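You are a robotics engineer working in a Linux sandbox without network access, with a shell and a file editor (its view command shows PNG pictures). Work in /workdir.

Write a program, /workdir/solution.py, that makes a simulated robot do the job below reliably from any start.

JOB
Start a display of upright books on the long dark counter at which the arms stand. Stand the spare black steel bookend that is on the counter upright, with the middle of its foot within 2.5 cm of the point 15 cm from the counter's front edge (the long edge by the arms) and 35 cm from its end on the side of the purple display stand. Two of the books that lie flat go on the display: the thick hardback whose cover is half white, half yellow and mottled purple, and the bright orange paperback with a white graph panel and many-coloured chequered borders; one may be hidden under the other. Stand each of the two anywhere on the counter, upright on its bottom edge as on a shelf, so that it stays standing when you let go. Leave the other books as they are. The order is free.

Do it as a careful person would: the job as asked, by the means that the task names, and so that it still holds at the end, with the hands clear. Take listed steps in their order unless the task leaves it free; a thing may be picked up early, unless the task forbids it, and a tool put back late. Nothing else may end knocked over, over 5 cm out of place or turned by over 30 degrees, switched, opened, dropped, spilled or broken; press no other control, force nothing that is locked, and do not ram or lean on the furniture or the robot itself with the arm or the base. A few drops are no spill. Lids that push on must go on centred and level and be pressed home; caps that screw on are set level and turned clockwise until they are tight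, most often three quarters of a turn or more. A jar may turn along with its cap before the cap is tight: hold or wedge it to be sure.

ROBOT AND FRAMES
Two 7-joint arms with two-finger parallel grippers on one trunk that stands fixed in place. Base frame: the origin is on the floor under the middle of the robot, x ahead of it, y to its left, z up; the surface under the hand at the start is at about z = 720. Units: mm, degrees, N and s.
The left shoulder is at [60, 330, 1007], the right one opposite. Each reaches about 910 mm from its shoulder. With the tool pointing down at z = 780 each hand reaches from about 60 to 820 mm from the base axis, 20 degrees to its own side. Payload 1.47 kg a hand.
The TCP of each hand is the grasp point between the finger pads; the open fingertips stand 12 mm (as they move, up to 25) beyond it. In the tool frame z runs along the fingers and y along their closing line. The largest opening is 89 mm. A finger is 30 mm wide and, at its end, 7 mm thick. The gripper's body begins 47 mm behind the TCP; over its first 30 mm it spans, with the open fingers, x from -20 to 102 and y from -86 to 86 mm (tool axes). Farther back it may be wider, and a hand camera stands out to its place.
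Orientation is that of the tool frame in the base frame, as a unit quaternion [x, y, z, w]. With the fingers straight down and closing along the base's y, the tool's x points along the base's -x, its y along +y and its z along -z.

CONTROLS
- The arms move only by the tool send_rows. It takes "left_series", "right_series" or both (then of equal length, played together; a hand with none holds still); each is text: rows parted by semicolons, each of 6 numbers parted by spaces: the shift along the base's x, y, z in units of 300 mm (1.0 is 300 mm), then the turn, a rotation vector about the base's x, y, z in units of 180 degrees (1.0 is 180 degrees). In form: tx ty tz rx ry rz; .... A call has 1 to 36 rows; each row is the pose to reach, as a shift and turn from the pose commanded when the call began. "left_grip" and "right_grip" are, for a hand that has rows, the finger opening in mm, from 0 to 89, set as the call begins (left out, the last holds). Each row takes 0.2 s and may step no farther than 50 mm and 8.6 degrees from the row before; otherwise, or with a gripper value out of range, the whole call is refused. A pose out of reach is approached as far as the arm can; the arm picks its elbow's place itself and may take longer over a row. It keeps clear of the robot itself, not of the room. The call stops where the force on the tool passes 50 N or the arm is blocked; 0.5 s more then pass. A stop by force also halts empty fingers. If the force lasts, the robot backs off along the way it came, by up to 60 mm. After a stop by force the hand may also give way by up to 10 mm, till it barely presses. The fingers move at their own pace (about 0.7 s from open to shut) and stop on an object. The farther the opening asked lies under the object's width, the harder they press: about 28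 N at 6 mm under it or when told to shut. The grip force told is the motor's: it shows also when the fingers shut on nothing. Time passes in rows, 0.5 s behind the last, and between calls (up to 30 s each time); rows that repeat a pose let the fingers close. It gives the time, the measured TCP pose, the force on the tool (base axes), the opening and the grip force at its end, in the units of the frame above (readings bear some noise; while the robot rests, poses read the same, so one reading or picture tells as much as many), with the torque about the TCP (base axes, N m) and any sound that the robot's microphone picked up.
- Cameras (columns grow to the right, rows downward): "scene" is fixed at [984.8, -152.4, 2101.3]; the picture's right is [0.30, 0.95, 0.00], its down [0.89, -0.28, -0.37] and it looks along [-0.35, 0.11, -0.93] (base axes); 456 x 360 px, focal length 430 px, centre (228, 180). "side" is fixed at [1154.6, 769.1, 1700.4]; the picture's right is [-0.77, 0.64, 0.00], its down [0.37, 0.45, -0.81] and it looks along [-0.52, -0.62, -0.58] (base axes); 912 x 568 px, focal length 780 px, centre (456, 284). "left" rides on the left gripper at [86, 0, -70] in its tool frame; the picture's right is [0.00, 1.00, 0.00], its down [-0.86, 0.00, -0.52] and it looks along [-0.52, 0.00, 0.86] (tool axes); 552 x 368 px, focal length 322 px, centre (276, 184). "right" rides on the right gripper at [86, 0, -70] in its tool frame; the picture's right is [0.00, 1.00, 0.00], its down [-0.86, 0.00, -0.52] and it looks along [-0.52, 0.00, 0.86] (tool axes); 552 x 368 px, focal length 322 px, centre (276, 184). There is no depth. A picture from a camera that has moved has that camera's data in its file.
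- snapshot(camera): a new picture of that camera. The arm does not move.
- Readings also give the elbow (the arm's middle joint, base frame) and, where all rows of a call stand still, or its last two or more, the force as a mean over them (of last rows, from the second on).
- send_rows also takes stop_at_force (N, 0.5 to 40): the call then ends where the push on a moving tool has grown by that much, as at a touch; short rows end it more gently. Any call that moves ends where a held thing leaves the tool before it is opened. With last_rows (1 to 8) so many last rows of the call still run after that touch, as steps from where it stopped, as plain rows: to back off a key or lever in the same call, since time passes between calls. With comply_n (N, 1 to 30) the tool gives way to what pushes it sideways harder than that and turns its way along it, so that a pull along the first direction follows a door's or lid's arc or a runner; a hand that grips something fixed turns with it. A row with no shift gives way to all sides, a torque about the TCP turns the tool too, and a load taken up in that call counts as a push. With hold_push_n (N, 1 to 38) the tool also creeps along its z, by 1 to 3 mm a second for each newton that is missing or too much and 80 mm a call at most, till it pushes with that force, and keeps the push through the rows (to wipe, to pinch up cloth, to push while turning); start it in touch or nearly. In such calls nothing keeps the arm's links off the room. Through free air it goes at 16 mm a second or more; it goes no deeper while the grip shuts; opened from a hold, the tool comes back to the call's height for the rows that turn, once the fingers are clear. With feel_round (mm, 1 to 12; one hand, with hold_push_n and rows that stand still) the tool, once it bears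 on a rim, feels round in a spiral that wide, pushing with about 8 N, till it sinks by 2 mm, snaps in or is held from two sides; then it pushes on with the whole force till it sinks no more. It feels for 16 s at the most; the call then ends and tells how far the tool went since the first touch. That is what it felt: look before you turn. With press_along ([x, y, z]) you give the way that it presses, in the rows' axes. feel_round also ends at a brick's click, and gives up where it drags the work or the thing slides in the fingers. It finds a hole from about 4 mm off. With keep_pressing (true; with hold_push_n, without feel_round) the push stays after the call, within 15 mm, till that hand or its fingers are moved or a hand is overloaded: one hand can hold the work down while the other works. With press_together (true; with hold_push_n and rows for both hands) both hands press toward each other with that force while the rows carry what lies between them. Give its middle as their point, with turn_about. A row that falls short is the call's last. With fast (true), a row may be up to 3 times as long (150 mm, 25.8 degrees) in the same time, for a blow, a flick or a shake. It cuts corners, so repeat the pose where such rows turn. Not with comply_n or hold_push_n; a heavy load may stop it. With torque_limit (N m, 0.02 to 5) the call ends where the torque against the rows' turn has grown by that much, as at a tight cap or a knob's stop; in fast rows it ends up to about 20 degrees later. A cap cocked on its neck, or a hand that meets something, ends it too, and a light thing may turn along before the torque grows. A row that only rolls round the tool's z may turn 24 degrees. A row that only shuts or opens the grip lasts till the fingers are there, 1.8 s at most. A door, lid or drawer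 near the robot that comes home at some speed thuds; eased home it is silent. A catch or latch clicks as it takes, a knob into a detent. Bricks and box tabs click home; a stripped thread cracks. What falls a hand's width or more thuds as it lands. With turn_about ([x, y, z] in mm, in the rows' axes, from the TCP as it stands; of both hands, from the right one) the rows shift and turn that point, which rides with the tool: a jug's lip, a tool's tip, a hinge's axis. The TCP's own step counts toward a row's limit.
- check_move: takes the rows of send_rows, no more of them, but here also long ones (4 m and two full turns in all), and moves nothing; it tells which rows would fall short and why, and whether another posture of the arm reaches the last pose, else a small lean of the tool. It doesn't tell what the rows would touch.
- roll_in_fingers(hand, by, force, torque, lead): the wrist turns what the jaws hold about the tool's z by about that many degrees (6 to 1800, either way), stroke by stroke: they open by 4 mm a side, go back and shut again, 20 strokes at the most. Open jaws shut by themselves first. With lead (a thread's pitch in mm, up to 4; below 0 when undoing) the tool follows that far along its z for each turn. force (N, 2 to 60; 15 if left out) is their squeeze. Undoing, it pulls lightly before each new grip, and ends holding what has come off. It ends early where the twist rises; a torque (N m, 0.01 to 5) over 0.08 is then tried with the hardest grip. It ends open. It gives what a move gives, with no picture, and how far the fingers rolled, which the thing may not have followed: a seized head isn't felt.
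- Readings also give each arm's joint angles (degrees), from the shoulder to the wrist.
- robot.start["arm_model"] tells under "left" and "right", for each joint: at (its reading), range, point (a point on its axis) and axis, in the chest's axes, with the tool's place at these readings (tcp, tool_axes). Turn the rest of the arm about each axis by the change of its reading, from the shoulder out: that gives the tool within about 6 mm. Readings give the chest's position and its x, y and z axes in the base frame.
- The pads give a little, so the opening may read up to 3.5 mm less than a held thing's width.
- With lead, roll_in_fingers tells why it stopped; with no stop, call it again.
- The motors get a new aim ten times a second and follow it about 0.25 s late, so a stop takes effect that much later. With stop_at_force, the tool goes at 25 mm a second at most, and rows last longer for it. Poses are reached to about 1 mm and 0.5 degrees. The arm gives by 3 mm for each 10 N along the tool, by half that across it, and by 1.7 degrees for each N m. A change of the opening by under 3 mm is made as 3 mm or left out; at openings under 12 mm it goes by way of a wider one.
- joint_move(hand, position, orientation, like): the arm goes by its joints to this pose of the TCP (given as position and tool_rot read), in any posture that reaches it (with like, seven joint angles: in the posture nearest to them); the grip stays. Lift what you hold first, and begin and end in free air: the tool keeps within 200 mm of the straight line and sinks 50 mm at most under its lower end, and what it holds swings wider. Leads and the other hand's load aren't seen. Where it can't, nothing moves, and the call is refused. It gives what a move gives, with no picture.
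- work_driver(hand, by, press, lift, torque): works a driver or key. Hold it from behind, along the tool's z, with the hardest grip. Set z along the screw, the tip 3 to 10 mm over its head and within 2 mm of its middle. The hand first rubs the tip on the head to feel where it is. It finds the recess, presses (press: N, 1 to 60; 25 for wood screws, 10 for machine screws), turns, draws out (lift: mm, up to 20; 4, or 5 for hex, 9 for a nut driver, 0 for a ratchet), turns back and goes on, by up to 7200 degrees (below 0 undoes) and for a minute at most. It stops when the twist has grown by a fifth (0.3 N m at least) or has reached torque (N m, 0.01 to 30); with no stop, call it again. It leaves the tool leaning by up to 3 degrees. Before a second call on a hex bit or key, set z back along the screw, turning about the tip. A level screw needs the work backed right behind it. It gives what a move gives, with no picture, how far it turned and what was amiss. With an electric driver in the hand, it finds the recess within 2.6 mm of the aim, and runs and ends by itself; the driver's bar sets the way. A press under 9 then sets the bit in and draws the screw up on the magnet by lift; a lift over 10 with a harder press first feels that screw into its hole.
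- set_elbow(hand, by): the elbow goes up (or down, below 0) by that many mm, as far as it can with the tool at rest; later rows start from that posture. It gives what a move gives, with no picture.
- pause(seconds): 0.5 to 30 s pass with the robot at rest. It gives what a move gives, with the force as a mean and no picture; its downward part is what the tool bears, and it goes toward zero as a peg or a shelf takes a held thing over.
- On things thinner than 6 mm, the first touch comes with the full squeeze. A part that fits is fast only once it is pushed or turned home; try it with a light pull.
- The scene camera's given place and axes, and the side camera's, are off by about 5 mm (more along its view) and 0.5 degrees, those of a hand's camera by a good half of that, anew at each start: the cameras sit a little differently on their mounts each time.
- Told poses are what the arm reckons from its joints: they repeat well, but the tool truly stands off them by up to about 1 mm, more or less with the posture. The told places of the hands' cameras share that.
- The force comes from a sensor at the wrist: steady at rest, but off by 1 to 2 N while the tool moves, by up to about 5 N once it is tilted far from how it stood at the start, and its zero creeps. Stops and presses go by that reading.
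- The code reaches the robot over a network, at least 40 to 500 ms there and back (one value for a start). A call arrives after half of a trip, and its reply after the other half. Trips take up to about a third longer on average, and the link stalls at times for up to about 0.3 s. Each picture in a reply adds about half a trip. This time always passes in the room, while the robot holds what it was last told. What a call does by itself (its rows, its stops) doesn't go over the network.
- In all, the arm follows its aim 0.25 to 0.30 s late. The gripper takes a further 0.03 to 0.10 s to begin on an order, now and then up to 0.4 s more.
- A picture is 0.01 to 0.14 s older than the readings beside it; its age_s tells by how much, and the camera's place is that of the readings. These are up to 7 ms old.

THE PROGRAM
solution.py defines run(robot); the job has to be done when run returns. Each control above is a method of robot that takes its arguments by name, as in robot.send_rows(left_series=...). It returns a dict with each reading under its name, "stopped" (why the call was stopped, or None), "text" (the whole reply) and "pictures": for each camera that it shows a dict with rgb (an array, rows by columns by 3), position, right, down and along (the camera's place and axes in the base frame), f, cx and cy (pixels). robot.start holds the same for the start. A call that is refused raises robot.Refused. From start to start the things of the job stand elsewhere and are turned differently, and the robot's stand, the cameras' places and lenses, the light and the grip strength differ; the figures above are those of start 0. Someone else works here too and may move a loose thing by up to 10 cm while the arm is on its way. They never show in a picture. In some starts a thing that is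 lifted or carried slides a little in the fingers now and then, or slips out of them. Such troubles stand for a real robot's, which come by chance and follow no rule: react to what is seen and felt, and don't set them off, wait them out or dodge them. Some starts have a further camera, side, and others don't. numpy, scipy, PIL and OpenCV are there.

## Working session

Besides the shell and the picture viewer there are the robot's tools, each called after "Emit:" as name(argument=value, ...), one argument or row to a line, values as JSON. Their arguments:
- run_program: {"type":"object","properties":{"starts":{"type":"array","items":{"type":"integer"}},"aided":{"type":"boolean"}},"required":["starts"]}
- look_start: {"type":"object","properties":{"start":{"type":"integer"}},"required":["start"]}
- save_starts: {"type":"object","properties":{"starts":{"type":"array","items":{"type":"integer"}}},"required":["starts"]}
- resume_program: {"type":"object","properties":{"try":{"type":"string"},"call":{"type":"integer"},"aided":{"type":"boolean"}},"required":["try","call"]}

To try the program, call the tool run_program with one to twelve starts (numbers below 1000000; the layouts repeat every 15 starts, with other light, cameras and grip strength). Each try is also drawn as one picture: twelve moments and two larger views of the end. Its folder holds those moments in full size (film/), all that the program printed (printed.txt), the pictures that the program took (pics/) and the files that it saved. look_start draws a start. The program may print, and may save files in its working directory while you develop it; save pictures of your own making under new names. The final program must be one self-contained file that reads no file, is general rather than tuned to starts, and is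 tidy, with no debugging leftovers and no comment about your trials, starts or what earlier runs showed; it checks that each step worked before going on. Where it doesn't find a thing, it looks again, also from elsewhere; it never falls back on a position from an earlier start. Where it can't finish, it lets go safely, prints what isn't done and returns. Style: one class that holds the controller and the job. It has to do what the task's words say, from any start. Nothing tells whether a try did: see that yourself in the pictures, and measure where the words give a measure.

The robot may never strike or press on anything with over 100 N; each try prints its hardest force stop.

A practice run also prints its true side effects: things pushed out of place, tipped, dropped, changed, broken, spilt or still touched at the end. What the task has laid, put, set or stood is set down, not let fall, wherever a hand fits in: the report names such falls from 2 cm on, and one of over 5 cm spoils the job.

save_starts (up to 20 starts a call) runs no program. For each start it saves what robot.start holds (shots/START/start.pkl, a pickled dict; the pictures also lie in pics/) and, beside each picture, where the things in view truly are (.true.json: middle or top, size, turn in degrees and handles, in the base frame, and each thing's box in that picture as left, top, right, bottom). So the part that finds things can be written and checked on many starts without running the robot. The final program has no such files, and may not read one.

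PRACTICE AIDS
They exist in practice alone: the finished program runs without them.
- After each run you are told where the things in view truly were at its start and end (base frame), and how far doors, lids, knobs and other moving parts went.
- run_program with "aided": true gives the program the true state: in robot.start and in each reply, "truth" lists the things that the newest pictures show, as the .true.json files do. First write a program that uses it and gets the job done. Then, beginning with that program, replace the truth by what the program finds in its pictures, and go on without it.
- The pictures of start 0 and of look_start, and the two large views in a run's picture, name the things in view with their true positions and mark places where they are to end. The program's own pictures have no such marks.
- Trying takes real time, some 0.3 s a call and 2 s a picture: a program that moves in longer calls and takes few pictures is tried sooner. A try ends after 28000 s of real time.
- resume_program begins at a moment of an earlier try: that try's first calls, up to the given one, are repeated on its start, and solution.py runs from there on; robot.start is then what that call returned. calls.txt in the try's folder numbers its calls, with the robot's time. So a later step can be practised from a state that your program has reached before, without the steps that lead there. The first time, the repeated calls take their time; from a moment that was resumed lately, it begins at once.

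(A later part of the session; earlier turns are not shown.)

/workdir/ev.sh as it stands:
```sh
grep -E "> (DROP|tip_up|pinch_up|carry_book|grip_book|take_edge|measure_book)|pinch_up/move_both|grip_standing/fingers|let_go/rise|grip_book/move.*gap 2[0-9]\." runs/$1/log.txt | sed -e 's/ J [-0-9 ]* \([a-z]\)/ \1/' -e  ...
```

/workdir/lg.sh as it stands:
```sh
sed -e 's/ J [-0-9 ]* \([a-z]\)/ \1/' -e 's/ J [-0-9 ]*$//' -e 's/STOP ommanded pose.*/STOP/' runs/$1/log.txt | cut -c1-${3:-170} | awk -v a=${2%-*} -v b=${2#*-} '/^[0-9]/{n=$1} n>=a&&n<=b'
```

Emit:
run_program(
  starts=[125,126,127,128],
  aided=true,
)

```text
start 125: the program ran to its end; ended at 379 s after 183 calls; force stops 0; side effects: none; picture: runs/018_start125/film.png
truly, at the start (base frame, mm): spare bookend middle [279.0, 175.0, 817.0], turned -113.0 degrees; table top top [547.0, -50.0, 720.0], turned -90.0 degrees; writing handbook hardback middle [679.0, -175.0, 821.0], turned 90.0 degrees; highland journeys paperback middle [720.0, -170.0, 790.0], turned 90.0 degrees; back half of the writing handbook hardback middle [679.0, -175.0, 840.0], turned to -0.0 degrees (shut 0.0, open 178.0); slip pad middle [498.0, 350.0, 724.0], turned 2.0 degrees; back half of the highland journeys paperback middle [720.0, -170.0, 805.0], turned to -0.0 degrees (shut 0.0, open 178.0); ink pad middle [484.0, 490.0, 727.0], turned -90.0 degrees; back half of the business basics paperback middle [767.0, -165.0, 776.0], turned to -0.0 degrees (shut 0.0, open 178.0); back half of the hundred years paperback middle [749.0, -163.0, 753.0], turned to -0.0 degrees (shut 0.0, open 178.0); business basics paperback middle [768.0, -166.0, 765.0], turned -80.0 degrees; hundred years paperback middle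 [749.0, -163.0, 740.0], turned -120.0 degrees; sponge middle [480.0, -520.0, 736.0]; ink pad lid middle [558.0, 490.0, 723.0], turned to 178.0 degrees (shut 0.0, open 178.0)
truly, at the end (base frame, mm): spare bookend middle [344.0, 229.0, 817.0], turned -91.0 degrees; table top top [547.0, -50.0, 720.0], turned -90.0 degrees; writing handbook hardback middle [341.0, 89.0, 826.0], turned 0.0 degrees; highland journeys paperback middle [343.0, -44.0, 828.0], turned 0.0 degrees; barcode scanner trigger middle [491.0, -625.0, 845.0], turned to -0.0 degrees (shut 0.0, open 12.0); barcode scanner middle [525.0, -625.0, 816.0], turned -90.0 degrees; sponge middle [480.0, -520.0, 736.0]
truly, parts that move: back half of the writing handbook hardback turns from 0 (shut) to 178 (open) degrees: -0 at the start, -0 to -0 on the way, -0 at the end; back half of the highland journeys paperback turns from 0 (shut) to 178 (open) degrees: -0 at the start, -0 to 5.8 on the way, -0 at the end; back half of the business basics paperback turns from 0 (shut) to 178 (open) degrees: -0 at the start, -0 to -0 on the way, -0 at the end; back half of the hundred years paperback turns from 0 (shut) to 178 (open) degrees: -0 at the start, -0 to -0 on the way, -0 at the end; ink pad lid turns from 0 (shut) to 178 (open) degrees: 178 at the start, 178 to 178 on the way, 178 at the end; barcode scanner trigger turns from 0 (shut) to 12 (open) degrees: -0 at the start, -0 to -0 on the way, -0 at the end; front half of the school diaries paperback turns from 0 (shut) to 178 (open) degrees: -0 at the start, -0 to -0 on the way, -0 at the end; back half of the world letters paperback turns from 0 (shut) to 178 (open) degrees: -0 at the start, -0 to -0 on the way, -0 at the end
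The display stands.

start 126: the program ran to its end; ended at 286 s after 154 calls; force stops 0; side effects: none; picture: runs/018_start126/film.png
truly, at the start (base frame, mm): spare bookend middle [411.0, -27.0, 817.0], turned -31.0 degrees; table top top [647.0, 0.0, 720.0], turned -90.0 degrees; writing handbook hardback middle [779.0, -125.0, 821.0], turned 90.0 degrees; highland journeys paperback middle [820.0, -120.0, 790.0], turned 90.0 degrees; back half of the writing handbook hardback middle [779.0, -125.0, 840.0], turned to -0.0 degrees (shut 0.0, open 178.0); sponge middle [580.0, -470.0, 736.0]; barcode scanner trigger middle [591.0, -575.0, 845.0], turned to -0.0 degrees (shut 0.0, open 12.0); barcode scanner middle [625.0, -575.0, 816.0], turned -90.0 degrees; back half of the highland journeys paperback middle [820.0, -120.0, 805.0], turned to -0.0 degrees (shut 0.0, open 178.0); slip pad middle [598.0, 400.0, 724.0], turned 2.0 degrees; back half of the business basics paperback middle [867.0, -115.0, 776.0], turned to -0.0 degrees (shut 0.0, open 178.0); back half of the hundred years paperback middle [849.0, -113.0, 753.0], turned to -0.0 degrees (shut 0.0, open 178.0); business basics paperback middle [868.0, -116.0, 765.0], turned -80.0 degrees; hundred years paperback middle [849.0, -113.0, 740.0], turned -120.0 degrees
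truly, at the end (base frame, mm): spare bookend middle [445.0, 274.0, 817.0], turned -90.0 degrees; table top top [647.0, 0.0, 720.0], turned -90.0 degrees; writing handbook hardback middle [444.0, 134.0, 826.0], turned 1.0 degrees; highland journeys paperback middle [496.0, 4.0, 828.0], turned 1.0 degrees; barcode scanner trigger middle [591.0, -575.0, 845.0], turned to -0.0 degrees (shut 0.0, open 12.0); barcode scanner middle [625.0, -575.0, 816.0], turned -90.0 degrees
truly, parts that move: back half of the writing handbook hardback turns from 0 (shut) to 178 (open) degrees: -0 at the start, -0 to -0 on the way, -0 at the end; barcode scanner trigger turns from 0 (shut) to 12 (open) degrees: -0 at the start, -0 to -0 on the way, -0 at the end; back half of the highland journeys paperback turns from 0 (shut) to 178 (open) degrees: -0 at the start, -0 to -0 on the way, -0 at the end; back half of the business basics paperback turns from 0 (shut) to 178 (open) degrees: -0 at the start, -0 to -0 on the way, -0 at the end; back half of the hundred years paperback turns from 0 (shut) to 178 (open) degrees: -0 at the start, -0 to -0 on the way, -0 at the end; ink pad lid turns from 0 (shut) to 178 (open) degrees: 178 at the start, 178 to 178 on the way, 178 at the end; front half of the school diaries paperback turns from 0 (shut) to 178 (open) degrees: -0 at the start, -0 to -0 on the way, -0 at the end; back half of the world letters paperback turns from 0 (shut) to 178 (open) degrees: -0 at the start, -0 to -0 on the way, -0 at the end
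The display stands.

start 127: the program ran to its end; ended at 343 s after 171 calls; force stops 0; side effects: none; picture: runs/018_start127/film.png
truly, at the start (base frame, mm): spare bookend middle [401.0, 147.0, 817.0], turned -133.0 degrees; table top top [597.0, 0.0, 720.0], turned -90.0 degrees; writing handbook hardback middle [729.0, -125.0, 821.0], turned 90.0 degrees; highland journeys paperback middle [770.0, -120.0, 790.0], turned 90.0 degrees; back half of the writing handbook hardback middle [729.0, -125.0, 840.0], turned to -0.0 degrees (shut 0.0, open 178.0); slip pad middle [548.0, 400.0, 724.0], turned 2.0 degrees; back half of the highland journeys paperback middle [770.0, -120.0, 805.0], turned to -0.0 degrees (shut 0.0, open 178.0); ink pad middle [534.0, 540.0, 727.0], turned -90.0 degrees
truly, at the end (base frame, mm): spare bookend middle [392.0, 273.0, 817.0], turned -90.0 degrees; table top top [597.0, 0.0, 720.0], turned -90.0 degrees; writing handbook hardback middle [393.0, 133.0, 826.0], turned 0.0 degrees; highland journeys paperback middle [419.0, 1.0, 828.0], turned 0.0 degrees; barcode scanner trigger middle [541.0, -575.0, 845.0], turned to -0.0 degrees (shut 0.0, open 12.0); barcode scanner middle [575.0, -575.0, 816.0], turned -90.0 degrees
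truly, parts that move: back half of the writing handbook hardback turns from 0 (shut) to 178 (open) degrees: -0 at the start, -0 to -0 on the way, 0 at the end; back half of the highland journeys paperback turns from 0 (shut) to 178 (open) degrees: -0 at the start, -0 to -0 on the way, -0 at the end; barcode scanner trigger turns from 0 (shut) to 12 (open) degrees: -0 at the start, -0 to -0 on the way, -0 at the end; back half of the world letters paperback turns from 0 (shut) to 178 (open) degrees: -0 at the start, -0 to -0 on the way, -0 at the end; front half of the home almanac paperback turns from 0 (shut) to 178 (open) degrees: -0 at the start, -0 to -0 on the way, -0 at the end; ink pad lid turns from 0 (shut) to 178 (open) degrees: 178 at the start, 178 to 178 on the way, 178 at the end; back half of the business basics paperback turns from 0 (shut) to 178 (open) degrees: -0 at the start, -0 to -0 on the way, -0 at the end; back half of the hundred years paperback turns from 0 (shut) to 178 (open) degrees: -0 at the start, -0 to -0 on the way, -0 at the end
The display stands.

start 128: the program ran to its end; ended at 448 s after 193 calls; force stops 0; side effects: none; picture: runs/018_start128/film.png
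truly, at the start (base frame, mm): spare bookend middle [415.0, 29.0, 817.0], turned 77.0 degrees; table top top [547.0, -50.0, 720.0], turned -90.0 degrees; writing handbook hardback middle [679.0, -175.0, 821.0], turned 90.0 degrees; highland journeys paperback middle [720.0, -170.0, 790.0], turned 90.0 degrees; back half of the writing handbook hardback middle [679.0, -175.0, 840.0], turned to -0.0 degrees (shut 0.0, open 178.0); slip pad middle [498.0, 350.0, 724.0], turned 2.0 degrees; back half of the highland journeys paperback middle [720.0, -170.0, 805.0], turned to -0.0 degrees (shut 0.0, open 178.0); back half of the business basics paperback middle [767.0, -165.0, 776.0], turned to -0.0 degrees (shut 0.0, open 178.0); ink pad middle [484.0, 490.0, 727.0], turned -90.0 degrees; back half of the hundred years paperback middle [749.0, -163.0, 753.0], turned to -0.0 degrees (shut 0.0, open 178.0); business basics paperback middle [768.0, -166.0, 765.0], turned -80.0 degrees; hundred years paperback middle [749.0, -163.0, 740.0], turned -120.0 degrees; back half of the world letters paperback middle [768.0, 71.0, 761.0], turned to -0.0 degrees (shut 0.0, open 178.0); ink pad lid middle [558.0, 490.0, 723.0], turned to 178.0 degrees (shut 0.0, open 178.0)
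truly, at the end (base frame, mm): spare bookend middle [353.0, 224.0, 817.0], turned 90.0 degrees; table top top [547.0, -50.0, 720.0], turned -90.0 degrees; writing handbook hardback middle [348.0, 83.0, 826.0], turned 0.0 degrees; highland journeys paperback middle [346.0, -48.0, 828.0], turned 0.0 degrees; barcode scanner trigger middle [491.0, -625.0, 845.0], turned to -0.0 degrees (shut 0.0, open 12.0); barcode scanner middle [525.0, -625.0, 816.0], turned -90.0 degrees; sponge middle [480.0, -520.0, 736.0]
truly, parts that move: back half of the writing handbook hardback turns from 0 (shut) to 178 (open) degrees: -0 at the start, -0 to -0 on the way, -0 at the end; back half of the highland journeys paperback turns from 0 (shut) to 178 (open) degrees: -0 at the start, -0 to 5.6 on the way, -0 at the end; back half of the business basics paperback turns from 0 (shut) to 178 (open) degrees: -0 at the start, -0 to -0 on the way, -0 at the end; back half of the hundred years paperback turns from 0 (shut) to 178 (open) degrees: -0 at the start, -0 to -0 on the way, -0 at the end; back half of the world letters paperback turns from 0 (shut) to 178 (open) degrees: -0 at the start, -0 to -0 on the way, -0 at the end; ink pad lid turns from 0 (shut) to 178 (open) degrees: 178 at the start, 178 to 178 on the way, 178 at the end; barcode scanner trigger turns from 0 (shut) to 12 (open) degrees: -0 at the start, -0 to -0 on the way, -0 at the end; front half of the old prose paperback turns from 0 (shut) to 178 (open) degrees: -0 at the start, -0 to -0 on the way, -0 at the end
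The display stands.
```

```bash
cd /workdir && for r in 125 126 127 128; do echo == $r; sh ev.sh 018_start$r 125 | sed -n '/DROP/,$p'; done
```

```text
== 125
   > DROP paperback 6 14
   > tip_up paperback False 
131 let_go/rise/move r 253.5 250 -144 1080 F 0.2 -0.1 0.9 gap 24.8 0 wr [341, 89, 826] y0 t90  
143 pinch_up/move_both l 292.3 352 -43 758 F -0.3 -0.2 0.4 gap 0.0 23 hi [423, -182, 727] y84 t0  
144 pinch_up/move_both l 300.2 398 -71 903 F -1 22.9 -1.6 gap 0.0 22 hi [437, -174, 808] y84 t51  
145 pinch_up/move_both l 307.0 515 -43 925 F -0.5 -0.2 0 gap 0.0 23 hi [521, -174, 829] y86 t92   click
151 pinch_up/grip_standing/fingers r 323.1 515 -173 898 F 0.9 0.3 0.6 gap 28.7 28 hi [508, -174, 828] y90 t89  
   > pinch_up paperback True 
   > carry_book paperback True 
== 126
   > DROP paperback 7 14
   > tip_up paperback True 
   > carry_book paperback True 
== 127
   > DROP paperback 10 14
   > tip_up paperback True 
   > carry_book paperback True 
== 128
   > DROP paperback 5 14
   > tip_up paperback False 
131 let_go/rise/move r 273.4 256 -145 1080 F 0 0.4 -0.4 gap 24.9 0 wr [348, 83, 826] y0 t90  
143 pinch_up/move_both l 312.0 376 -55 783 F -0.2 0.1 -0.5 gap 0.0 22 wr [348, 83, 826] y0 t90  STOP
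   > pinch_up paperback False 
159 pinch_up/move_both l 363.9 341 -122 757 F -0.5 0 -1 gap 0.0 23 hi [407, -259, 727] y85 t0  
160 pinch_up/move_both l 372.0 404 -151 901 F -0.9 21.1 -2.9 gap 0.0 22 hi [435, -253, 812] y85 t54  
161 pinch_up/move_both l 378.9 519 -122 924 F 0 0.3 -0.2 gap 0.0 23 hi [508, -251, 828] y80 t90  
167 pinch_up/grip_standing/fingers r 396.7 521 -252 899 F 0.5 -0.7 0.3 gap 29.3 28 hi [514, -253, 828] y90 t90   click
   > pinch_up paperback True 
   > carry_book paperback True 
```

```bash
cd /workdir && sh lg.sh 018_start128 126-160 150 | grep -v "^   > match"
```

```text
126 stand_book/tip_up/bring r 258.6 515 -168 812 F -0.4 0.3 -7.2 T 0.04 0.41 -0.06 gap 28.8 28 hi [582, -177, 804] y84 t1 rel [-2, -8, 68] 
   > DROP paperback 5 14
127 stand_book/tip_up/bring r 261.8 317 -168 804 F 0.2 0.4 -0.2 T -0.06 -0.03 -0.06 gap 88.4 0 hi [443, -192, 727] y86 t0 rel [22, -27, 146] 
128 tip_up/bring/fingers r 264.1 317 -168 804 F 0.1 0.4 -0.2 T -0.06 -0.03 -0.06 gap 0.0 21 hi [443, -192, 727] y86 t0 rel [22, -27, 146] 
   > tip_up paperback False 
129 stand_book/let_go/fingers r 266.3 317 -168 804 F 0.1 0.5 -0.2 T -0.07 -0.03 -0.07 gap 24.9 0 hi [443, -192, 727] y86 t0 rel [22, -27, 146] 
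130 let_go/feel/move r 270.2 255 -145 830 F 0 0.5 -0.3 T -0.07 -0.05 -0.07 gap 24.9 0 hi [443, -192, 727] y86 t0 rel [21, -27, 216] 
131 let_go/rise/move r 273.4 256 -145 1080 F 0 0.4 -0.4 T -0.09 -0.06 -0.07 gap 24.9 0 wr [348, 83, 826] y0 t90 rel [248, -233, 97] 
132 find_book/fly/fingers r 275.8 256 -145 1080 F -0.1 0.4 -0.3 T -0.08 -0.05 -0.06 gap 88.9 0 wr [348, 83, 826] y0 t90 rel [248, -232, 97] 
133 stand_book/find_book/fly r 280.2 506 -165 1150 F 0.2 0.2 -0.3 T -0.03 0.02 0 gap 88.9 0 hi [443, -192, 727] y86 t0 rel [55, -66, 419] 
134 snap right
135 snap scene
136 inspect_book/travel/move r 286.2 364 -197 975 F -0.1 0.3 -0.4 T -0.02 0 0 gap 88.9 0 hi [443, -192, 727] y86 t0 rel [-74, -11, 249] 
137 snap right
   > fit_cover paperback [0.87, [448.9, -191.3, 742.4], [1.0, -0.08, 0.0]] 
138 pinch_up/travel/move l 290.9 376 -56 1041 F -0.1 0 -0.6 T -0.02 -0.02 0 gap 88.9 0 wr [348, 83, 826] y0 t90 rel [-178, 39, 183] 
139 stand_book/pinch_up/fingers l 293.3 376 -55 1041 F -0.2 -0.1 -0.5 T 0 -0.03 0.01 gap 0.0 23 wr [348, 83, 826] y0 t90 rel [-177, 39, 183] 
140 travel/rise/move r 294.6 364 -197 1020 F 0.2 0.3 -0.4 T -0.03 0.03 0 gap 88.9 0 hi [443, -192, 727] y86 t0 rel [-74, -16, 294] 
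141 pinch_up/travel/move r 298.1 356 -319 1035 F -0.2 0.5 0 T -0.03 0 0 gap 88.9 0 hi [443, -192, 727] y86 t0 rel [-29, 77, 335] 
142 stand_book/pinch_up/fingers r 300.4 356 -319 1035 F -0.1 0.5 -0.2 T -0.02 0.01 0 gap 0.0 23 hi [443, -192, 727] y86 t0 rel [-28, 78, 334] 
143 stand_book/pinch_up/move_both l 312.0 376 -55 783 F -0.2 0.1 -0.5 T -0.03 -0.03 0 gap 0.0 22 wr [348, 83, 826] y0 t90 rel [-124, 39, -70] STOP
144 pinch_up/rise/move l 314.9 376 -55 1020 F -0.1 0.2 -0.6 T -0.03 -0.01 0.01 gap 0.0 23 wr [348, 83, 826] y0 t90 rel [-173, 39, 161] 
145 pinch_up/rise/move r 317.8 356 -319 1020 F 0.1 0.4 0 T -0.03 0.02 -0.01 gap 0.0 23 hi [407, -259, 727] y85 t0 rel [-82, 46, 289] 
146 park/travel/move l 321.5 330 480 1150 F -0.2 -0.1 -0.5 T -0.01 -0.03 0 gap 88.9 0 sp [353, 224, 817] y90 t0 rel [248, -66, 334] 
   > pinch_up paperback False 
147 fly/rise/move r 323.2 355 -319 1080 F -0.2 0.1 -0.4 T 0.04 -0.01 -0.01 gap 0.0 23 hi [407, -259, 727] y85 t0 rel [-110, 47, 341] 
148 find_book/fly/fingers r 325.5 355 -320 1080 F -0.1 0.2 -0.3 T 0.02 0 -0.01 gap 88.9 0 hi [407, -259, 727] y85 t0 rel [-109, 48, 341] 
149 stand_book/find_book/fly r 328.6 505 -166 1150 F 0.1 0.2 -0.3 T -0.02 0.02 0 gap 88.9 0 hi [407, -259, 727] y85 t0 rel [82, -138, 414] 
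150 snap right
151 snap scene
152 inspect_book/travel/move r 335.0 333 -264 976 F 0.4 0.2 -0.2 T -0.01 0.08 0.01 gap 88.9 0 hi [407, -259, 727] y85 t0 rel [-72, -10, 249] 
153 snap right
   > fit_cover paperback [0.87, [412.7, -258.4, 742.4], [1.0, -0.08, 0.0]] 
154 pinch_up/travel/move l 340.6 341 -122 1042 F -0.2 0.2 -0.7 T -0.06 -0.02 0.01 gap 88.9 0 wr [348, 83, 826] y0 t90 rel [-245, 10, 169] 
155 stand_book/pinch_up/fingers l 343.7 340 -122 1042 F 0 0.1 -0.4 T -0.04 0 0 gap 0.0 23 wr [348, 83, 826] y0 t90 rel [-245, 10, 169] 
156 travel/rise/move r 345.8 334 -264 1020 F -0.2 0 -0.1 T 0.01 -0.02 -0.01 gap 88.9 0 hi [407, -259, 727] y85 t0 rel [-71, -15, 293] 
157 pinch_up/travel/move r 349.3 319 -387 1035 F -0.1 0.2 -0.1 T 0.01 0.01 -0.02 gap 88.9 0 hi [407, -259, 727] y85 t0 rel [-25, 77, 336] 
158 stand_book/pinch_up/fingers r 351.6 319 -386 1035 F 0 0.1 -0.2 T 0.01 0.02 -0.01 gap 0.0 19 hi [407, -259, 727] y85 t0 rel [-25, 77, 335] 
159 stand_book/pinch_up/move_both l 363.9 341 -122 757 F -0.5 0 -1 T -0.04 -0.08 0.02 gap 0.0 23 hi [407, -259, 727] y85 t0 rel [122, -77, 58] 
160 stand_book/pinch_up/move_both l 372.0 404 -151 901 F -0.9 21.1 -2.9 T 0.46 -0.02 -0.03 gap 0.0 22 hi [435, -253, 812] y85 t54 rel [85, -31, 105] 
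```

```bash
cd /workdir && cat main.py dev.py > solution.py
```

```text
(no output)
```

Emit:
run_program(
  starts=[129,130,131,132,133,134,135,136,137,138,139,140],
  aided=true,
)

```text
start 129: the program ran to its end; ended at 357 s after 174 calls; force stops 0; side effects: none; picture: runs/019_start129/film.png
truly, at the start (base frame, mm): spare bookend middle [290.0, -18.0, 817.0], turned -50.0 degrees; table top top [547.0, -100.0, 720.0], turned -90.0 degrees; writing handbook hardback middle [679.0, -225.0, 821.0], turned 90.0 degrees; highland journeys paperback middle [720.0, -220.0, 790.0], turned 90.0 degrees; back half of the writing handbook hardback middle [679.0, -225.0, 840.0], turned to -0.0 degrees (shut 0.0, open 178.0); slip pad middle [498.0, 300.0, 724.0], turned 2.0 degrees; back half of the highland journeys paperback middle [720.0, -220.0, 805.0], turned to -0.0 degrees (shut 0.0, open 178.0)
truly, at the end (base frame, mm): spare bookend middle [333.0, 171.0, 817.0], turned -89.0 degrees; table top top [547.0, -100.0, 720.0], turned -90.0 degrees; writing handbook hardback middle [342.0, 31.0, 826.0], turned 0.0 degrees; highland journeys paperback middle [342.0, -102.0, 828.0], turned 0.0 degrees; barcode scanner trigger middle [491.0, -675.0, 845.0], turned to -0.0 degrees (shut 0.0, open 12.0); barcode scanner middle [525.0, -675.0, 816.0], turned -90.0 degrees; sponge middle [480.0, -570.0, 736.0]
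truly, parts that move: back half of the writing handbook hardback turns from 0 (shut) to 178 (open) degrees: -0 at the start, -0 to -0 on the way, 0 at the end; back half of the highland journeys paperback turns from 0 (shut) to 178 (open) degrees: -0 at the start, -0 to -0 on the way, -0 at the end; ink pad lid turns from 0 (shut) to 178 (open) degrees: 178 at the start, 178 to 178 on the way, 178 at the end; barcode scanner trigger turns from 0 (shut) to 12 (open) degrees: -0 at the start, -0 to -0 on the way, -0 at the end; back half of the business basics paperback turns from 0 (shut) to 178 (open) degrees: -0 at the start, -0 to -0 on the way, -0 at the end; back half of the hundred years paperback turns from 0 (shut) to 178 (open) degrees: -0 at the start, -0 to -0 on the way, -0 at the end; front half of the school diaries paperback turns from 0 (shut) to 178 (open) degrees: -0 at the start, -0 to -0 on the way, -0 at the end; back half of the world letters paperback turns from 0 (shut) to 178 (open) degrees: -0 at the start, -0 to -0 on the way, -0 at the end
The display stands.

start 130: the program ran to its end; ended at 303 s after 159 calls; force stops 0; side effects: none; picture: runs/019_start130/film.png
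truly, at the start (base frame, mm): spare bookend middle [340.0, -84.0, 817.0], turned 177.0 degrees; table top top [597.0, 0.0, 720.0], turned -90.0 degrees; writing handbook hardback middle [729.0, -125.0, 821.0], turned 90.0 degrees; highland journeys paperback middle [770.0, -120.0, 790.0], turned 90.0 degrees; slip pad middle [548.0, 400.0, 724.0], turned 2.0 degrees; back half of the writing handbook hardback middle [729.0, -125.0, 840.0], turned to -0.0 degrees (shut 0.0, open 178.0); back half of the world letters paperback middle [818.0, 121.0, 761.0], turned to -0.0 degrees (shut 0.0, open 178.0); world letters paperback middle [818.0, 121.0, 754.0], turned -48.0 degrees; front half of the home almanac paperback middle [832.0, 158.0, 730.0], turned to -0.0 degrees (shut 0.0, open 178.0); front half of the old prose paperback middle [842.0, 142.0, 746.0], turned to -0.0 degrees (shut 0.0, open 178.0); home almanac paperback middle [832.0, 158.0, 723.0], turned -54.0 degrees; old prose paperback middle [842.0, 142.0, 738.0], turned -43.0 degrees; back half of the highland journeys paperback middle [770.0, -120.0, 805.0], turned to -0.0 degrees (shut 0.0, open 178.0); ink pad middle [534.0, 540.0, 727.0], turned -90.0 degrees; ink pad lid middle [608.0, 540.0, 723.0], turned to 178.0 degrees (shut 0.0, open 178.0); sponge middle [530.0, -470.0, 736.0]
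truly, at the end (base frame, mm): spare bookend middle [399.0, 275.0, 817.0], turned -90.0 degrees; table top top [597.0, 0.0, 720.0], turned -90.0 degrees; writing handbook hardback middle [399.0, 135.0, 826.0], turned 0.0 degrees; highland journeys paperback middle [398.0, 1.0, 828.0], turned 0.0 degrees; barcode scanner trigger middle [541.0, -575.0, 845.0], turned to -0.0 degrees (shut 0.0, open 12.0); barcode scanner middle [575.0, -575.0, 816.0], turned -90.0 degrees
truly, parts that move: back half of the writing handbook hardback turns from 0 (shut) to 178 (open) degrees: -0 at the start, -0 to -0 on the way, 0 at the end; back half of the world letters paperback turns from 0 (shut) to 178 (open) degrees: -0 at the start, -0 to -0 on the way, -0 at the end; front half of the home almanac paperback turns from 0 (shut) to 178 (open) degrees: -0 at the start, -0 to -0 on the way, -0 at the end; front half of the old prose paperback turns from 0 (shut) to 178 (open) degrees: -0 at the start, -0 to -0 on the way, -0 at the end; back half of the highland journeys paperback turns from 0 (shut) to 178 (open) degrees: -0 at the start, -0 to -0 on the way, 0 at the end; ink pad lid turns from 0 (shut) to 178 (open) degrees: 178 at the start, 178 to 178 on the way, 178 at the end; back half of the hundred years paperback turns from 0 (shut) to 178 (open) degrees: -0 at the start, -0 to -0 on the way, -0 at the end; back half of the business basics paperback turns from 0 (shut) to 178 (open) degrees: -0 at the start, -0 to -0 on the way, -0 at the end
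The display stands.

start 131: the program ran to its end; ended at 298 s after 175 calls; force stops 0; side effects: none; picture: runs/019_start131/film.png
truly, at the start (base frame, mm): spare bookend middle [382.0, 271.0, 817.0], turned -71.0 degrees; table top top [597.0, -50.0, 720.0], turned -90.0 degrees; writing handbook hardback middle [729.0, -175.0, 821.0], turned 90.0 degrees; highland journeys paperback middle [770.0, -170.0, 790.0], turned 90.0 degrees; slip pad middle [548.0, 350.0, 724.0], turned 2.0 degrees; back half of the writing handbook hardback middle [729.0, -175.0, 840.0], turned to -0.0 degrees (shut 0.0, open 178.0); back half of the highland journeys paperback middle [770.0, -170.0, 805.0], turned to -0.0 degrees (shut 0.0, open 178.0)
truly, at the end (base frame, mm): spare bookend middle [404.0, 232.0, 817.0], turned -90.0 degrees; table top top [597.0, -50.0, 720.0], turned -90.0 degrees; writing handbook hardback middle [397.0, 91.0, 826.0], turned 0.0 degrees; highland journeys paperback middle [396.0, -43.0, 828.0], turned 1.0 degrees; barcode scanner trigger middle [541.0, -625.0, 845.0], turned to -0.0 degrees (shut 0.0, open 12.0); barcode scanner middle [575.0, -625.0, 816.0], turned -90.0 degrees
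truly, parts that move: back half of the writing handbook hardback turns from 0 (shut) to 178 (open) degrees: -0 at the start, -0 to -0 on the way, 0 at the end; back half of the highland journeys paperback turns from 0 (shut) to 178 (open) degrees: -0 at the start, -0 to -0 on the way, -0 at the end; barcode scanner trigger turns from 0 (shut) to 12 (open) degrees: -0 at the start, -0 to -0 on the way, -0 at the end; ink pad lid turns from 0 (shut) to 178 (open) degrees: 178 at the start, 178 to 178 on the way, 178 at the end; back half of the world letters paperback turns from 0 (shut) to 178 (open) degrees: -0 at the start, -0 to -0 on the way, -0 at the end; front half of the home almanac paperback turns from 0 (shut) to 178 (open) degrees: -0 at the start, -0 to -0 on the way, -0 at the end; back half of the business basics paperback turns from 0 (shut) to 178 (open) degrees: -0 at the start, -0 to -0 on the way, -0 at the end; back half of the hundred years paperback turns from 0 (shut) to 178 (open) degrees: -0 at the start, -0 to -0 on the way, -0 at the end
The display stands.

start 132: the program ran to its end; ended at 301 s after 166 calls; force stops 0; side effects: none; picture: runs/019_start132/film.png
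truly, at the start (base frame, mm): spare bookend middle [374.0, 334.0, 817.0], turned -98.0 degrees; table top top [647.0, 0.0, 720.0], turned -90.0 degrees; writing handbook hardback middle [779.0, -125.0, 821.0], turned 90.0 degrees; highland journeys paperback middle [820.0, -120.0, 790.0], turned 90.0 degrees; slip pad middle [598.0, 400.0, 724.0], turned 2.0 degrees; ink pad middle [584.0, 540.0, 727.0], turned -90.0 degrees; ink pad lid middle [658.0, 540.0, 723.0], turned to 178.0 degrees (shut 0.0, open 178.0)
truly, at the end (base frame, mm): spare bookend middle [445.0, 276.0, 817.0], turned -90.0 degrees; table top top [647.0, 0.0, 720.0], turned -90.0 degrees; writing handbook hardback middle [441.0, 137.0, 826.0], turned 0.0 degrees; highland journeys paperback middle [444.0, 3.0, 828.0], turned 0.0 degrees; barcode scanner trigger middle [591.0, -575.0, 845.0], turned to -0.0 degrees (shut 0.0, open 12.0); barcode scanner middle [625.0, -575.0, 816.0], turned -90.0 degrees
truly, parts that move: ink pad lid turns from 0 (shut) to 178 (open) degrees: 178 at the start, 178 to 178 on the way, 178 at the end; barcode scanner trigger turns from 0 (shut) to 12 (open) degrees: -0 at the start, -0 to -0 on the way, -0 at the end; back half of the writing handbook hardback turns from 0 (shut) to 178 (open) degrees: -0 at the start, -0 to -0 on the way, -0 at the end; back half of the highland journeys paperback turns from 0 (shut) to 178 (open) degrees: -0 at the start, -0 to -0 on the way, -0 at the end; back half of the business basics paperback turns from 0 (shut) to 178 (open) degrees: -0 at the start, -0 to -0 on the way, -0 at the end; back half of the hundred years paperback turns from 0 (shut) to 178 (open) degrees: -0 at the start, -0 to -0 on the way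, -0 at the end; front half of the school diaries paperback turns from 0 (shut) to 178 (open) degrees: -0 at the start, -0 to -0 on the way, -0 at the end; back half of the world letters paperback turns from 0 (shut) to 178 (open) degrees: -0 at the start, -0 to -0 on the way, -0 at the end
The display stands.

start 133: the program ran to its end; ended at 297 s after 160 calls; force stops 0; side effects: none; picture: runs/019_start133/film.png
truly, at the start (base frame, mm): spare bookend middle [288.0, 288.0, 817.0], turned 58.0 degrees; table top top [547.0, -50.0, 720.0], turned -90.0 degrees; writing handbook hardback middle [679.0, -175.0, 821.0], turned 90.0 degrees; highland journeys paperback middle [720.0, -170.0, 790.0], turned 90.0 degrees; back half of the writing handbook hardback middle [679.0, -175.0, 840.0], turned to -0.0 degrees (shut 0.0, open 178.0); back half of the highland journeys paperback middle [720.0, -170.0, 805.0], turned to -0.0 degrees (shut 0.0, open 178.0); slip pad middle [498.0, 350.0, 724.0], turned 2.0 degrees; back half of the business basics paperback middle [767.0, -165.0, 776.0], turned to -0.0 degrees (shut 0.0, open 178.0); back half of the hundred years paperback middle [749.0, -163.0, 753.0], turned to -0.0 degrees (shut 0.0, open 178.0); business basics paperback middle [768.0, -166.0, 765.0], turned -80.0 degrees; hundred years paperback middle [749.0, -163.0, 740.0], turned -120.0 degrees; back half of the world letters paperback middle [768.0, 71.0, 761.0], turned to -0.0 degrees (shut 0.0, open 178.0); world letters paperback middle [768.0, 71.0, 754.0], turned -48.0 degrees
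truly, at the end (base frame, mm): spare bookend middle [345.0, 223.0, 817.0], turned 90.0 degrees; table top top [547.0, -50.0, 720.0], turned -90.0 degrees; writing handbook hardback middle [350.0, 81.0, 826.0], turned 0.0 degrees; highland journeys paperback middle [349.0, -51.0, 828.0], turned 0.0 degrees; barcode scanner trigger middle [491.0, -625.0, 845.0], turned to -0.0 degrees (shut 0.0, open 12.0); barcode scanner middle [525.0, -625.0, 816.0], turned -90.0 degrees; sponge middle [480.0, -520.0, 736.0]
truly, parts that move: back half of the writing handbook hardback turns from 0 (shut) to 178 (open) degrees: -0 at the start, -0 to -0 on the way, 0 at the end; back half of the highland journeys paperback turns from 0 (shut) to 178 (open) degrees: -0 at the start, -0 to -0 on the way, 0 at the end; back half of the business basics paperback turns from 0 (shut) to 178 (open) degrees: -0 at the start, -0 to -0 on the way, -0 at the end; back half of the hundred years paperback turns from 0 (shut) to 178 (open) degrees: -0 at the start, -0 to -0 on the way, -0 at the end; back half of the world letters paperback turns from 0 (shut) to 178 (open) degrees: -0 at the start, -0 to -0 on the way, -0 at the end; ink pad lid turns from 0 (shut) to 178 (open) degrees: 178 at the start, 178 to 178 on the way, 178 at the end; barcode scanner trigger turns from 0 (shut) to 12 (open) degrees: -0 at the start, -0 to -0 on the way, -0 at the end; front half of the school diaries paperback turns from 0 (shut) to 178 (open) degrees: -0 at the start, -0 to -0 on the way, -0 at the end
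The display stands.

start 134: the program ran to its end; ended at 324 s after 176 calls; force stops 0; side effects: none; picture: runs/019_start134/film.png
truly, at the start (base frame, mm): spare bookend middle [381.0, -235.0, 817.0], turned 141.0 degrees; table top top [597.0, -100.0, 720.0], turned -90.0 degrees; writing handbook hardback middle [729.0, -225.0, 821.0], turned 90.0 degrees; highland journeys paperback middle [770.0, -220.0, 790.0], turned 90.0 degrees; slip pad middle [548.0, 300.0, 724.0], turned 2.0 degrees; back half of the writing handbook hardback middle [729.0, -225.0, 840.0], turned to -0.0 degrees (shut 0.0, open 178.0)
truly, at the end (base frame, mm): spare bookend middle [398.0, 177.0, 817.0], turned 90.0 degrees; table top top [597.0, -100.0, 720.0], turned -90.0 degrees; writing handbook hardback middle [395.0, 36.0, 826.0], turned 0.0 degrees; highland journeys paperback middle [390.0, -97.0, 828.0], turned 0.0 degrees; barcode scanner trigger middle [541.0, -675.0, 845.0], turned to -0.0 degrees (shut 0.0, open 12.0); barcode scanner middle [575.0, -675.0, 816.0], turned -90.0 degrees
truly, parts that move: back half of the writing handbook hardback turns from 0 (shut) to 178 (open) degrees: -0 at the start, -0 to -0 on the way, 0 at the end; barcode scanner trigger turns from 0 (shut) to 12 (open) degrees: -0 at the start, -0 to -0 on the way, -0 at the end; back half of the highland journeys paperback turns from 0 (shut) to 178 (open) degrees: -0 at the start, -0 to -0 on the way, -0 at the end; back half of the hundred years paperback turns from 0 (shut) to 178 (open) degrees: -0 at the start, -0 to -0 on the way, -0 at the end; back half of the business basics paperback turns from 0 (shut) to 178 (open) degrees: -0 at the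 start, -0 to -0 on the way, -0 at the end; ink pad lid turns from 0 (shut) to 178 (open) degrees: 178 at the start, 178 to 178 on the way, 178 at the end; front half of the school diaries paperback turns from 0 (shut) to 178 (open) degrees: -0 at the start, -0 to -0 on the way, -0 at the end; back half of the world letters paperback turns from 0 (shut) to 178 (open) degrees: -0 at the start, -0 to -0 on the way, -0 at the end
The display stands.

start 135: the program ran to its end; ended at 272 s after 160 calls; force stops 0; side effects: none; picture: runs/019_start135/film.png
truly, at the start (base frame, mm): spare bookend middle [450.0, 169.0, 817.0], turned -90.0 degrees; table top top [597.0, -50.0, 720.0], turned -90.0 degrees; writing handbook hardback middle [729.0, -175.0, 821.0], turned 90.0 degrees; highland journeys paperback middle [770.0, -170.0, 790.0], turned 90.0 degrees; back half of the writing handbook hardback middle [729.0, -175.0, 840.0], turned to -0.0 degrees (shut 0.0, open 178.0); slip pad middle [548.0, 350.0, 724.0], turned 2.0 degrees; back half of the highland journeys paperback middle [770.0, -170.0, 805.0], turned to -0.0 degrees (shut 0.0, open 178.0); back half of the business basics paperback middle [817.0, -165.0, 776.0], turned to -0.0 degrees (shut 0.0, open 178.0); back half of the hundred years paperback middle [799.0, -163.0, 753.0], turned to -0.0 degrees (shut 0.0, open 178.0); business basics paperback middle [818.0, -166.0, 765.0], turned -80.0 degrees; hundred years paperback middle [799.0, -163.0, 740.0], turned -120.0 degrees; sponge middle [530.0, -520.0, 736.0]; back half of the world letters paperback middle [818.0, 71.0, 761.0], turned to -0.0 degrees (shut 0.0, open 178.0); ink pad middle [534.0, 490.0, 727.0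], turned -90.0 degrees; ink pad lid middle [608.0, 490.0, 723.0], turned to 178.0 degrees (shut 0.0, open 178.0); world letters paperback middle [818.0, 71.0, 754.0], turned -48.0 degrees
truly, at the end (base frame, mm): spare bookend middle [386.0, 222.0, 817.0], turned -90.0 degrees; table top top [597.0, -50.0, 720.0], turned -90.0 degrees; writing handbook hardback middle [394.0, 82.0, 826.0], turned 0.0 degrees; highland journeys paperback middle [395.0, -51.0, 828.0], turned 0.0 degrees; barcode scanner trigger middle [541.0, -625.0, 845.0], turned to -0.0 degrees (shut 0.0, open 12.0); barcode scanner middle [575.0, -625.0, 816.0], turned -90.0 degrees
truly, parts that move: back half of the writing handbook hardback turns from 0 (shut) to 178 (open) degrees: -0 at the start, -0 to -0 on the way, -0 at the end; back half of the highland journeys paperback turns from 0 (shut) to 178 (open) degrees: -0 at the start, -0 to -0 on the way, -0 at the end; back half of the business basics paperback turns from 0 (shut) to 178 (open) degrees: -0 at the start, -0 to -0 on the way, -0 at the end; back half of the hundred years paperback turns from 0 (shut) to 178 (open) degrees: -0 at the start, -0 to -0 on the way, -0 at the end; back half of the world letters paperback turns from 0 (shut) to 178 (open) degrees: -0 at the start, -0 to -0 on the way, -0 at the end; ink pad lid turns from 0 (shut) to 178 (open) degrees: 178 at the start, 178 to 178 on the way, 178 at the end; front half of the school diaries paperback turns from 0 (shut) to 178 (open) degrees: -0 at the start, -0 to -0 on the way, -0 at the end; barcode scanner trigger turns from 0 (shut) to 12 (open) degrees: -0 at the start, -0 to -0 on the way, -0 at the end
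The display stands.

start 136: the program ran to its end; ended at 278 s after 170 calls; force stops 0; side effects: none; picture: runs/019_start136/film.png
truly, at the start (base frame, mm): spare bookend middle [410.0, 100.0, 817.0], turned 61.0 degrees; table top top [597.0, -100.0, 720.0], turned -90.0 degrees; writing handbook hardback middle [729.0, -225.0, 821.0], turned 90.0 degrees; highland journeys paperback middle [770.0, -220.0, 790.0], turned 90.0 degrees; back half of the writing handbook hardback middle [729.0, -225.0, 840.0], turned to -0.0 degrees (shut 0.0, open 178.0); slip pad middle [548.0, 300.0, 724.0], turned 2.0 degrees; back half of the highland journeys paperback middle [770.0, -220.0, 805.0], turned to -0.0 degrees (shut 0.0, open 178.0); sponge middle [530.0, -570.0, 736.0]; ink pad middle [534.0, 440.0, 727.0], turned -90.0 degrees; barcode scanner trigger middle [541.0, -675.0, 845.0], turned to -0.0 degrees (shut 0.0, open 12.0); barcode scanner middle [575.0, -675.0, 816.0], turned -90.0 degrees; ink pad lid middle [608.0, 440.0, 723.0], turned to 178.0 degrees (shut 0.0, open 178.0)
truly, at the end (base frame, mm): spare bookend middle [383.0, 172.0, 817.0], turned 89.0 degrees; table top top [597.0, -100.0, 720.0], turned -90.0 degrees; writing handbook hardback middle [391.0, 31.0, 826.0], turned 0.0 degrees; highland journeys paperback middle [389.0, -103.0, 828.0], turned 0.0 degrees; barcode scanner trigger middle [541.0, -675.0, 845.0], turned to -0.0 degrees (shut 0.0, open 12.0); barcode scanner middle [575.0, -675.0, 816.0], turned -90.0 degrees
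truly, parts that move: back half of the writing handbook hardback turns from 0 (shut) to 178 (open) degrees: -0 at the start, -0 to -0 on the way, 0 at the end; back half of the highland journeys paperback turns from 0 (shut) to 178 (open) degrees: -0 at the start, -0 to -0 on the way, -0 at the end; barcode scanner trigger turns from 0 (shut) to 12 (open) degrees: -0 at the start, -0 to -0 on the way, -0 at the end; ink pad lid turns from 0 (shut) to 178 (open) degrees: 178 at the start, 178 to 178 on the way, 178 at the end; back half of the world letters paperback turns from 0 (shut) to 178 (open) degrees: -0 at the start, -0 to -0 on the way, -0 at the end; front half of the home almanac paperback turns from 0 (shut) to 178 (open) degrees: -0 at the start, -0 to -0 on the way, -0 at the end; front half of the old prose paperback turns from 0 (shut) to 178 (open) degrees: -0 at the start, -0 to -0 on the way, -0 at the end; back half of the business basics paperback turns from 0 (shut) to 178 (open) degrees: -0 at the start, -0 to -0 on the way, -0 at the end
The display stands.

start 137: the program ran to its end; ended at 285 s after 159 calls; force stops 0; side effects: none; picture: runs/019_start137/film.png
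truly, at the start (base frame, mm): spare bookend middle [376.0, 210.0, 817.0], turned -173.0 degrees; table top top [597.0, -100.0, 720.0], turned -90.0 degrees; writing handbook hardback middle [729.0, -225.0, 821.0], turned 90.0 degrees; highland journeys paperback middle [770.0, -220.0, 790.0], turned 90.0 degrees; back half of the writing handbook hardback middle [729.0, -225.0, 840.0], turned to -0.0 degrees (shut 0.0, open 178.0); back half of the highland journeys paperback middle [770.0, -220.0, 805.0], turned to -0.0 degrees (shut 0.0, open 178.0); back half of the business basics paperback middle [817.0, -215.0, 776.0], turned to -0.0 degrees (shut 0.0, open 178.0); back half of the hundred years paperback middle [799.0, -213.0, 753.0], turned to -0.0 degrees (shut 0.0, open 178.0); business basics paperback middle [818.0, -216.0, 765.0], turned -80.0 degrees; hundred years paperback middle [799.0, -213.0, 740.0], turned -120.0 degrees; slip pad middle [548.0, 300.0, 724.0], turned 2.0 degrees; front half of the school diaries paperback middle [821.0, -168.0, 730.0], turned to -0.0 degrees (shut 0.0, open 178.0); school diaries paperback middle [821.0, -168.0, 723.0], turned -65.0 degrees; sponge middle [530.0, -570.0, 736.0]; ink pad middle [534.0, 440.0, 727.0], turned -90.0 degrees; back half of the world letters paperback middle [818.0, 21.0, 761.0], turned to -0.0 degrees (shut 0.0, open 178.0)
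truly, at the end (base frame, mm): spare bookend middle [386.0, 175.0, 817.0], turned -90.0 degrees; table top top [597.0, -100.0, 720.0], turned -90.0 degrees; writing handbook hardback middle [393.0, 33.0, 826.0], turned 0.0 degrees; highland journeys paperback middle [392.0, -99.0, 828.0], turned 0.0 degrees; barcode scanner trigger middle [541.0, -675.0, 845.0], turned to -0.0 degrees (shut 0.0, open 12.0); barcode scanner middle [575.0, -675.0, 816.0], turned -90.0 degrees
truly, parts that move: back half of the writing handbook hardback turns from 0 (shut) to 178 (open) degrees: -0 at the start, -0 to -0 on the way, -0 at the end; back half of the highland journeys paperback turns from 0 (shut) to 178 (open) degrees: -0 at the start, -0 to -0 on the way, -0 at the end; back half of the business basics paperback turns from 0 (shut) to 178 (open) degrees: -0 at the start, -0 to -0 on the way, -0 at the end; back half of the hundred years paperback turns from 0 (shut) to 178 (open) degrees: -0 at the start, -0 to -0 on the way, -0 at the end; front half of the school diaries paperback turns from 0 (shut) to 178 (open) degrees: -0 at the start, -0 to -0 on the way, -0 at the end; back half of the world letters paperback turns from 0 (shut) to 178 (open) degrees: -0 at the start, -0 to -0 on the way, -0 at the end; barcode scanner trigger turns from 0 (shut) to 12 (open) degrees: -0 at the start, -0 to -0 on the way, -0 at the end; ink pad lid turns from 0 (shut) to 178 (open) degrees: 178 at the start, 178 to 178 on the way, 178 at the end
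The display stands.

start 138: the program ran to its end; ended at 354 s after 178 calls; force stops 0; side effects: none; picture: runs/019_start138/film.png
truly, at the start (base frame, mm): spare bookend middle [380.0, -101.0, 817.0], turned -34.0 degrees; table top top [597.0, -100.0, 720.0], turned -90.0 degrees; writing handbook hardback middle [729.0, -225.0, 821.0], turned 90.0 degrees; highland journeys paperback middle [770.0, -220.0, 790.0], turned 90.0 degrees; slip pad middle [548.0, 300.0, 724.0], turned 2.0 degrees; back half of the writing handbook hardback middle [729.0, -225.0, 840.0], turned to -0.0 degrees (shut 0.0, open 178.0); sponge middle [530.0, -570.0, 736.0]; barcode scanner trigger middle [541.0, -675.0, 845.0], turned to -0.0 degrees (shut 0.0, open 12.0); barcode scanner middle [575.0, -675.0, 816.0], turned -90.0 degrees; back half of the highland journeys paperback middle [770.0, -220.0, 805.0], turned to -0.0 degrees (shut 0.0, open 178.0); ink pad middle [534.0, 440.0, 727.0], turned -90.0 degrees
truly, at the end (base frame, mm): spare bookend middle [394.0, 174.0, 817.0], turned -90.0 degrees; table top top [597.0, -100.0, 720.0], turned -90.0 degrees; writing handbook hardback middle [395.0, 32.0, 826.0], turned 0.0 degrees; highland journeys paperback middle [395.0, -100.0, 828.0], turned 0.0 degrees; barcode scanner trigger middle [541.0, -675.0, 845.0], turned to -0.0 degrees (shut 0.0, open 12.0); barcode scanner middle [575.0, -675.0, 816.0], turned -90.0 degrees
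truly, parts that move: back half of the writing handbook hardback turns from 0 (shut) to 178 (open) degrees: -0 at the start, -0 to -0 on the way, -0 at the end; barcode scanner trigger turns from 0 (shut) to 12 (open) degrees: -0 at the start, -0 to -0 on the way, -0 at the end; back half of the highland journeys paperback turns from 0 (shut) to 178 (open) degrees: -0 at the start, -0 to -0 on the way, -0 at the end; back half of the hundred years paperback turns from 0 (shut) to 178 (open) degrees: -0 at the start, -0 to -0 on the way, -0 at the end; back half of the business basics paperback turns from 0 (shut) to 178 (open) degrees: -0 at the start, -0 to -0 on the way, -0 at the end; ink pad lid turns from 0 (shut) to 178 (open) degrees: 178 at the start, 178 to 178 on the way, 178 at the end; front half of the school diaries paperback turns from 0 (shut) to 178 (open) degrees: -0 at the start, -0 to -0 on the way, -0 at the end; back half of the world letters paperback turns from 0 (shut) to 178 (open) degrees: -0 at the start, -0 to -0 on the way, -0 at the end
The display stands.

start 139: the program ran to its end; ended at 322 s after 160 calls; force stops 0; side effects: none; picture: runs/019_start139/film.png
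truly, at the start (base frame, mm): spare bookend middle [333.0, -27.0, 817.0], turned -118.0 degrees; table top top [547.0, -50.0, 720.0], turned -90.0 degrees; writing handbook hardback middle [679.0, -175.0, 821.0], turned 90.0 degrees; highland journeys paperback middle [720.0, -170.0, 790.0], turned 90.0 degrees; back half of the writing handbook hardback middle [679.0, -175.0, 840.0], turned to -0.0 degrees (shut 0.0, open 178.0); slip pad middle [498.0, 350.0, 724.0], turned 2.0 degrees; back half of the highland journeys paperback middle [720.0, -170.0, 805.0], turned to -0.0 degrees (shut 0.0, open 178.0); sponge middle [480.0, -520.0, 736.0]; barcode scanner trigger middle [491.0, -625.0, 845.0], turned to -0.0 degrees (shut 0.0, open 12.0)
truly, at the end (base frame, mm): spare bookend middle [339.0, 230.0, 817.0], turned -90.0 degrees; table top top [547.0, -50.0, 720.0], turned -90.0 degrees; writing handbook hardback middle [343.0, 90.0, 826.0], turned 0.0 degrees; highland journeys paperback middle [343.0, -44.0, 828.0], turned 0.0 degrees; barcode scanner trigger middle [491.0, -625.0, 845.0], turned to -0.0 degrees (shut 0.0, open 12.0); barcode scanner middle [525.0, -625.0, 816.0], turned -90.0 degrees; sponge middle [480.0, -520.0, 736.0]
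truly, parts that move: back half of the writing handbook hardback turns from 0 (shut) to 178 (open) degrees: -0 at the start, -0 to -0 on the way, -0 at the end; back half of the highland journeys paperback turns from 0 (shut) to 178 (open) degrees: -0 at the start, -0 to -0 on the way, -0 at the end; barcode scanner trigger turns from 0 (shut) to 12 (open) degrees: -0 at the start, -0 to -0 on the way, -0 at the end; ink pad lid turns from 0 (shut) to 178 (open) degrees: 178 at the start, 178 to 178 on the way, 178 at the end; back half of the business basics paperback turns from 0 (shut) to 178 (open) degrees: -0 at the start, -0 to -0 on the way, -0 at the end; back half of the hundred years paperback turns from 0 (shut) to 178 (open) degrees: -0 at the start, -0 to -0 on the way, -0 at the end; front half of the school diaries paperback turns from 0 (shut) to 178 (open) degrees: -0 at the start, -0 to -0 on the way, -0 at the end; back half of the world letters paperback turns from 0 (shut) to 178 (open) degrees: -0 at the start, -0 to -0 on the way, -0 at the end
The display stands.

start 140: the program ran to its end; ended at 332 s after 165 calls; force stops 0; side effects: none; picture: runs/019_start140/film.png
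truly, at the start (base frame, mm): spare bookend middle [279.0, 175.0, 817.0], turned -113.0 degrees; table top top [547.0, -50.0, 720.0], turned -90.0 degrees; writing handbook hardback middle [679.0, -175.0, 821.0], turned 90.0 degrees; highland journeys paperback middle [720.0, -170.0, 790.0], turned 90.0 degrees; slip pad middle [498.0, 350.0, 724.0], turned 2.0 degrees; back half of the writing handbook hardback middle [679.0, -175.0, 840.0], turned to -0.0 degrees (shut 0.0, open 178.0); rubber stamp middle [630.0, 510.0, 759.0], turned -80.0 degrees; ink pad lid middle [558.0, 490.0, 723.0], turned to 178.0 degrees (shut 0.0, open 178.0); ink pad middle [484.0, 490.0, 727.0], turned -90.0 degrees; back half of the highland journeys paperback middle [720.0, -170.0, 805.0], turned to -0.0 degrees (shut 0.0, open 178.0); back half of the world letters paperback middle [768.0, 71.0, 761.0], turned to -0.0 degrees (shut 0.0, open 178.0); world letters paperback middle [768.0, 71.0, 754.0], turned -48.0 degrees; front half of the home almanac paperback middle [782.0, 108.0, 730.0], turned to -0.0 degrees (shut 0.0, open 178.0); front half of the old prose paperback middle [792.0, 92.0, 746.0], turned to -0.0 degrees (shut 0.0, open 178.0); home almanac paperback middle [782.0, 108.0, 723.0], turned -54.0 degrees; old prose paperback middle [792.0, 92.0, 738.0], turned -43.0 degrees
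truly, at the end (base frame, mm): spare bookend middle [337.0, 224.0, 817.0], turned -90.0 degrees; table top top [547.0, -50.0, 720.0], turned -90.0 degrees; writing handbook hardback middle [334.0, 83.0, 826.0], turned 0.0 degrees; highland journeys paperback middle [334.0, -51.0, 828.0], turned 0.0 degrees; barcode scanner trigger middle [491.0, -625.0, 845.0], turned to -0.0 degrees (shut 0.0, open 12.0); barcode scanner middle [525.0, -625.0, 816.0], turned -90.0 degrees; sponge middle [480.0, -520.0, 736.0]
truly, parts that move: back half of the writing handbook hardback turns from 0 (shut) to 178 (open) degrees: -0 at the start, -0 to -0 on the way, -0 at the end; ink pad lid turns from 0 (shut) to 178 (open) degrees: 178 at the start, 178 to 178 on the way, 178 at the end; back half of the highland journeys paperback turns from 0 (shut) to 178 (open) degrees: -0 at the start, -0 to -0 on the way, -0 at the end; back half of the world letters paperback turns from 0 (shut) to 178 (open) degrees: -0 at the start, -0 to -0 on the way, -0 at the end; front half of the home almanac paperback turns from 0 (shut) to 178 (open) degrees: -0 at the start, -0 to -0 on the way, -0 at the end; front half of the old prose paperback turns from 0 (shut) to 178 (open) degrees: -0 at the start, -0 to -0 on the way, -0 at the end; back half of the business basics paperback turns from 0 (shut) to 178 (open) degrees: -0 at the start, -0 to -0 on the way, -0 at the end; back half of the hundred years paperback turns from 0 (shut) to 178 (open) degrees: -0 at the start, -0 to -0 on the way, -0 at the end
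The display stands.
```

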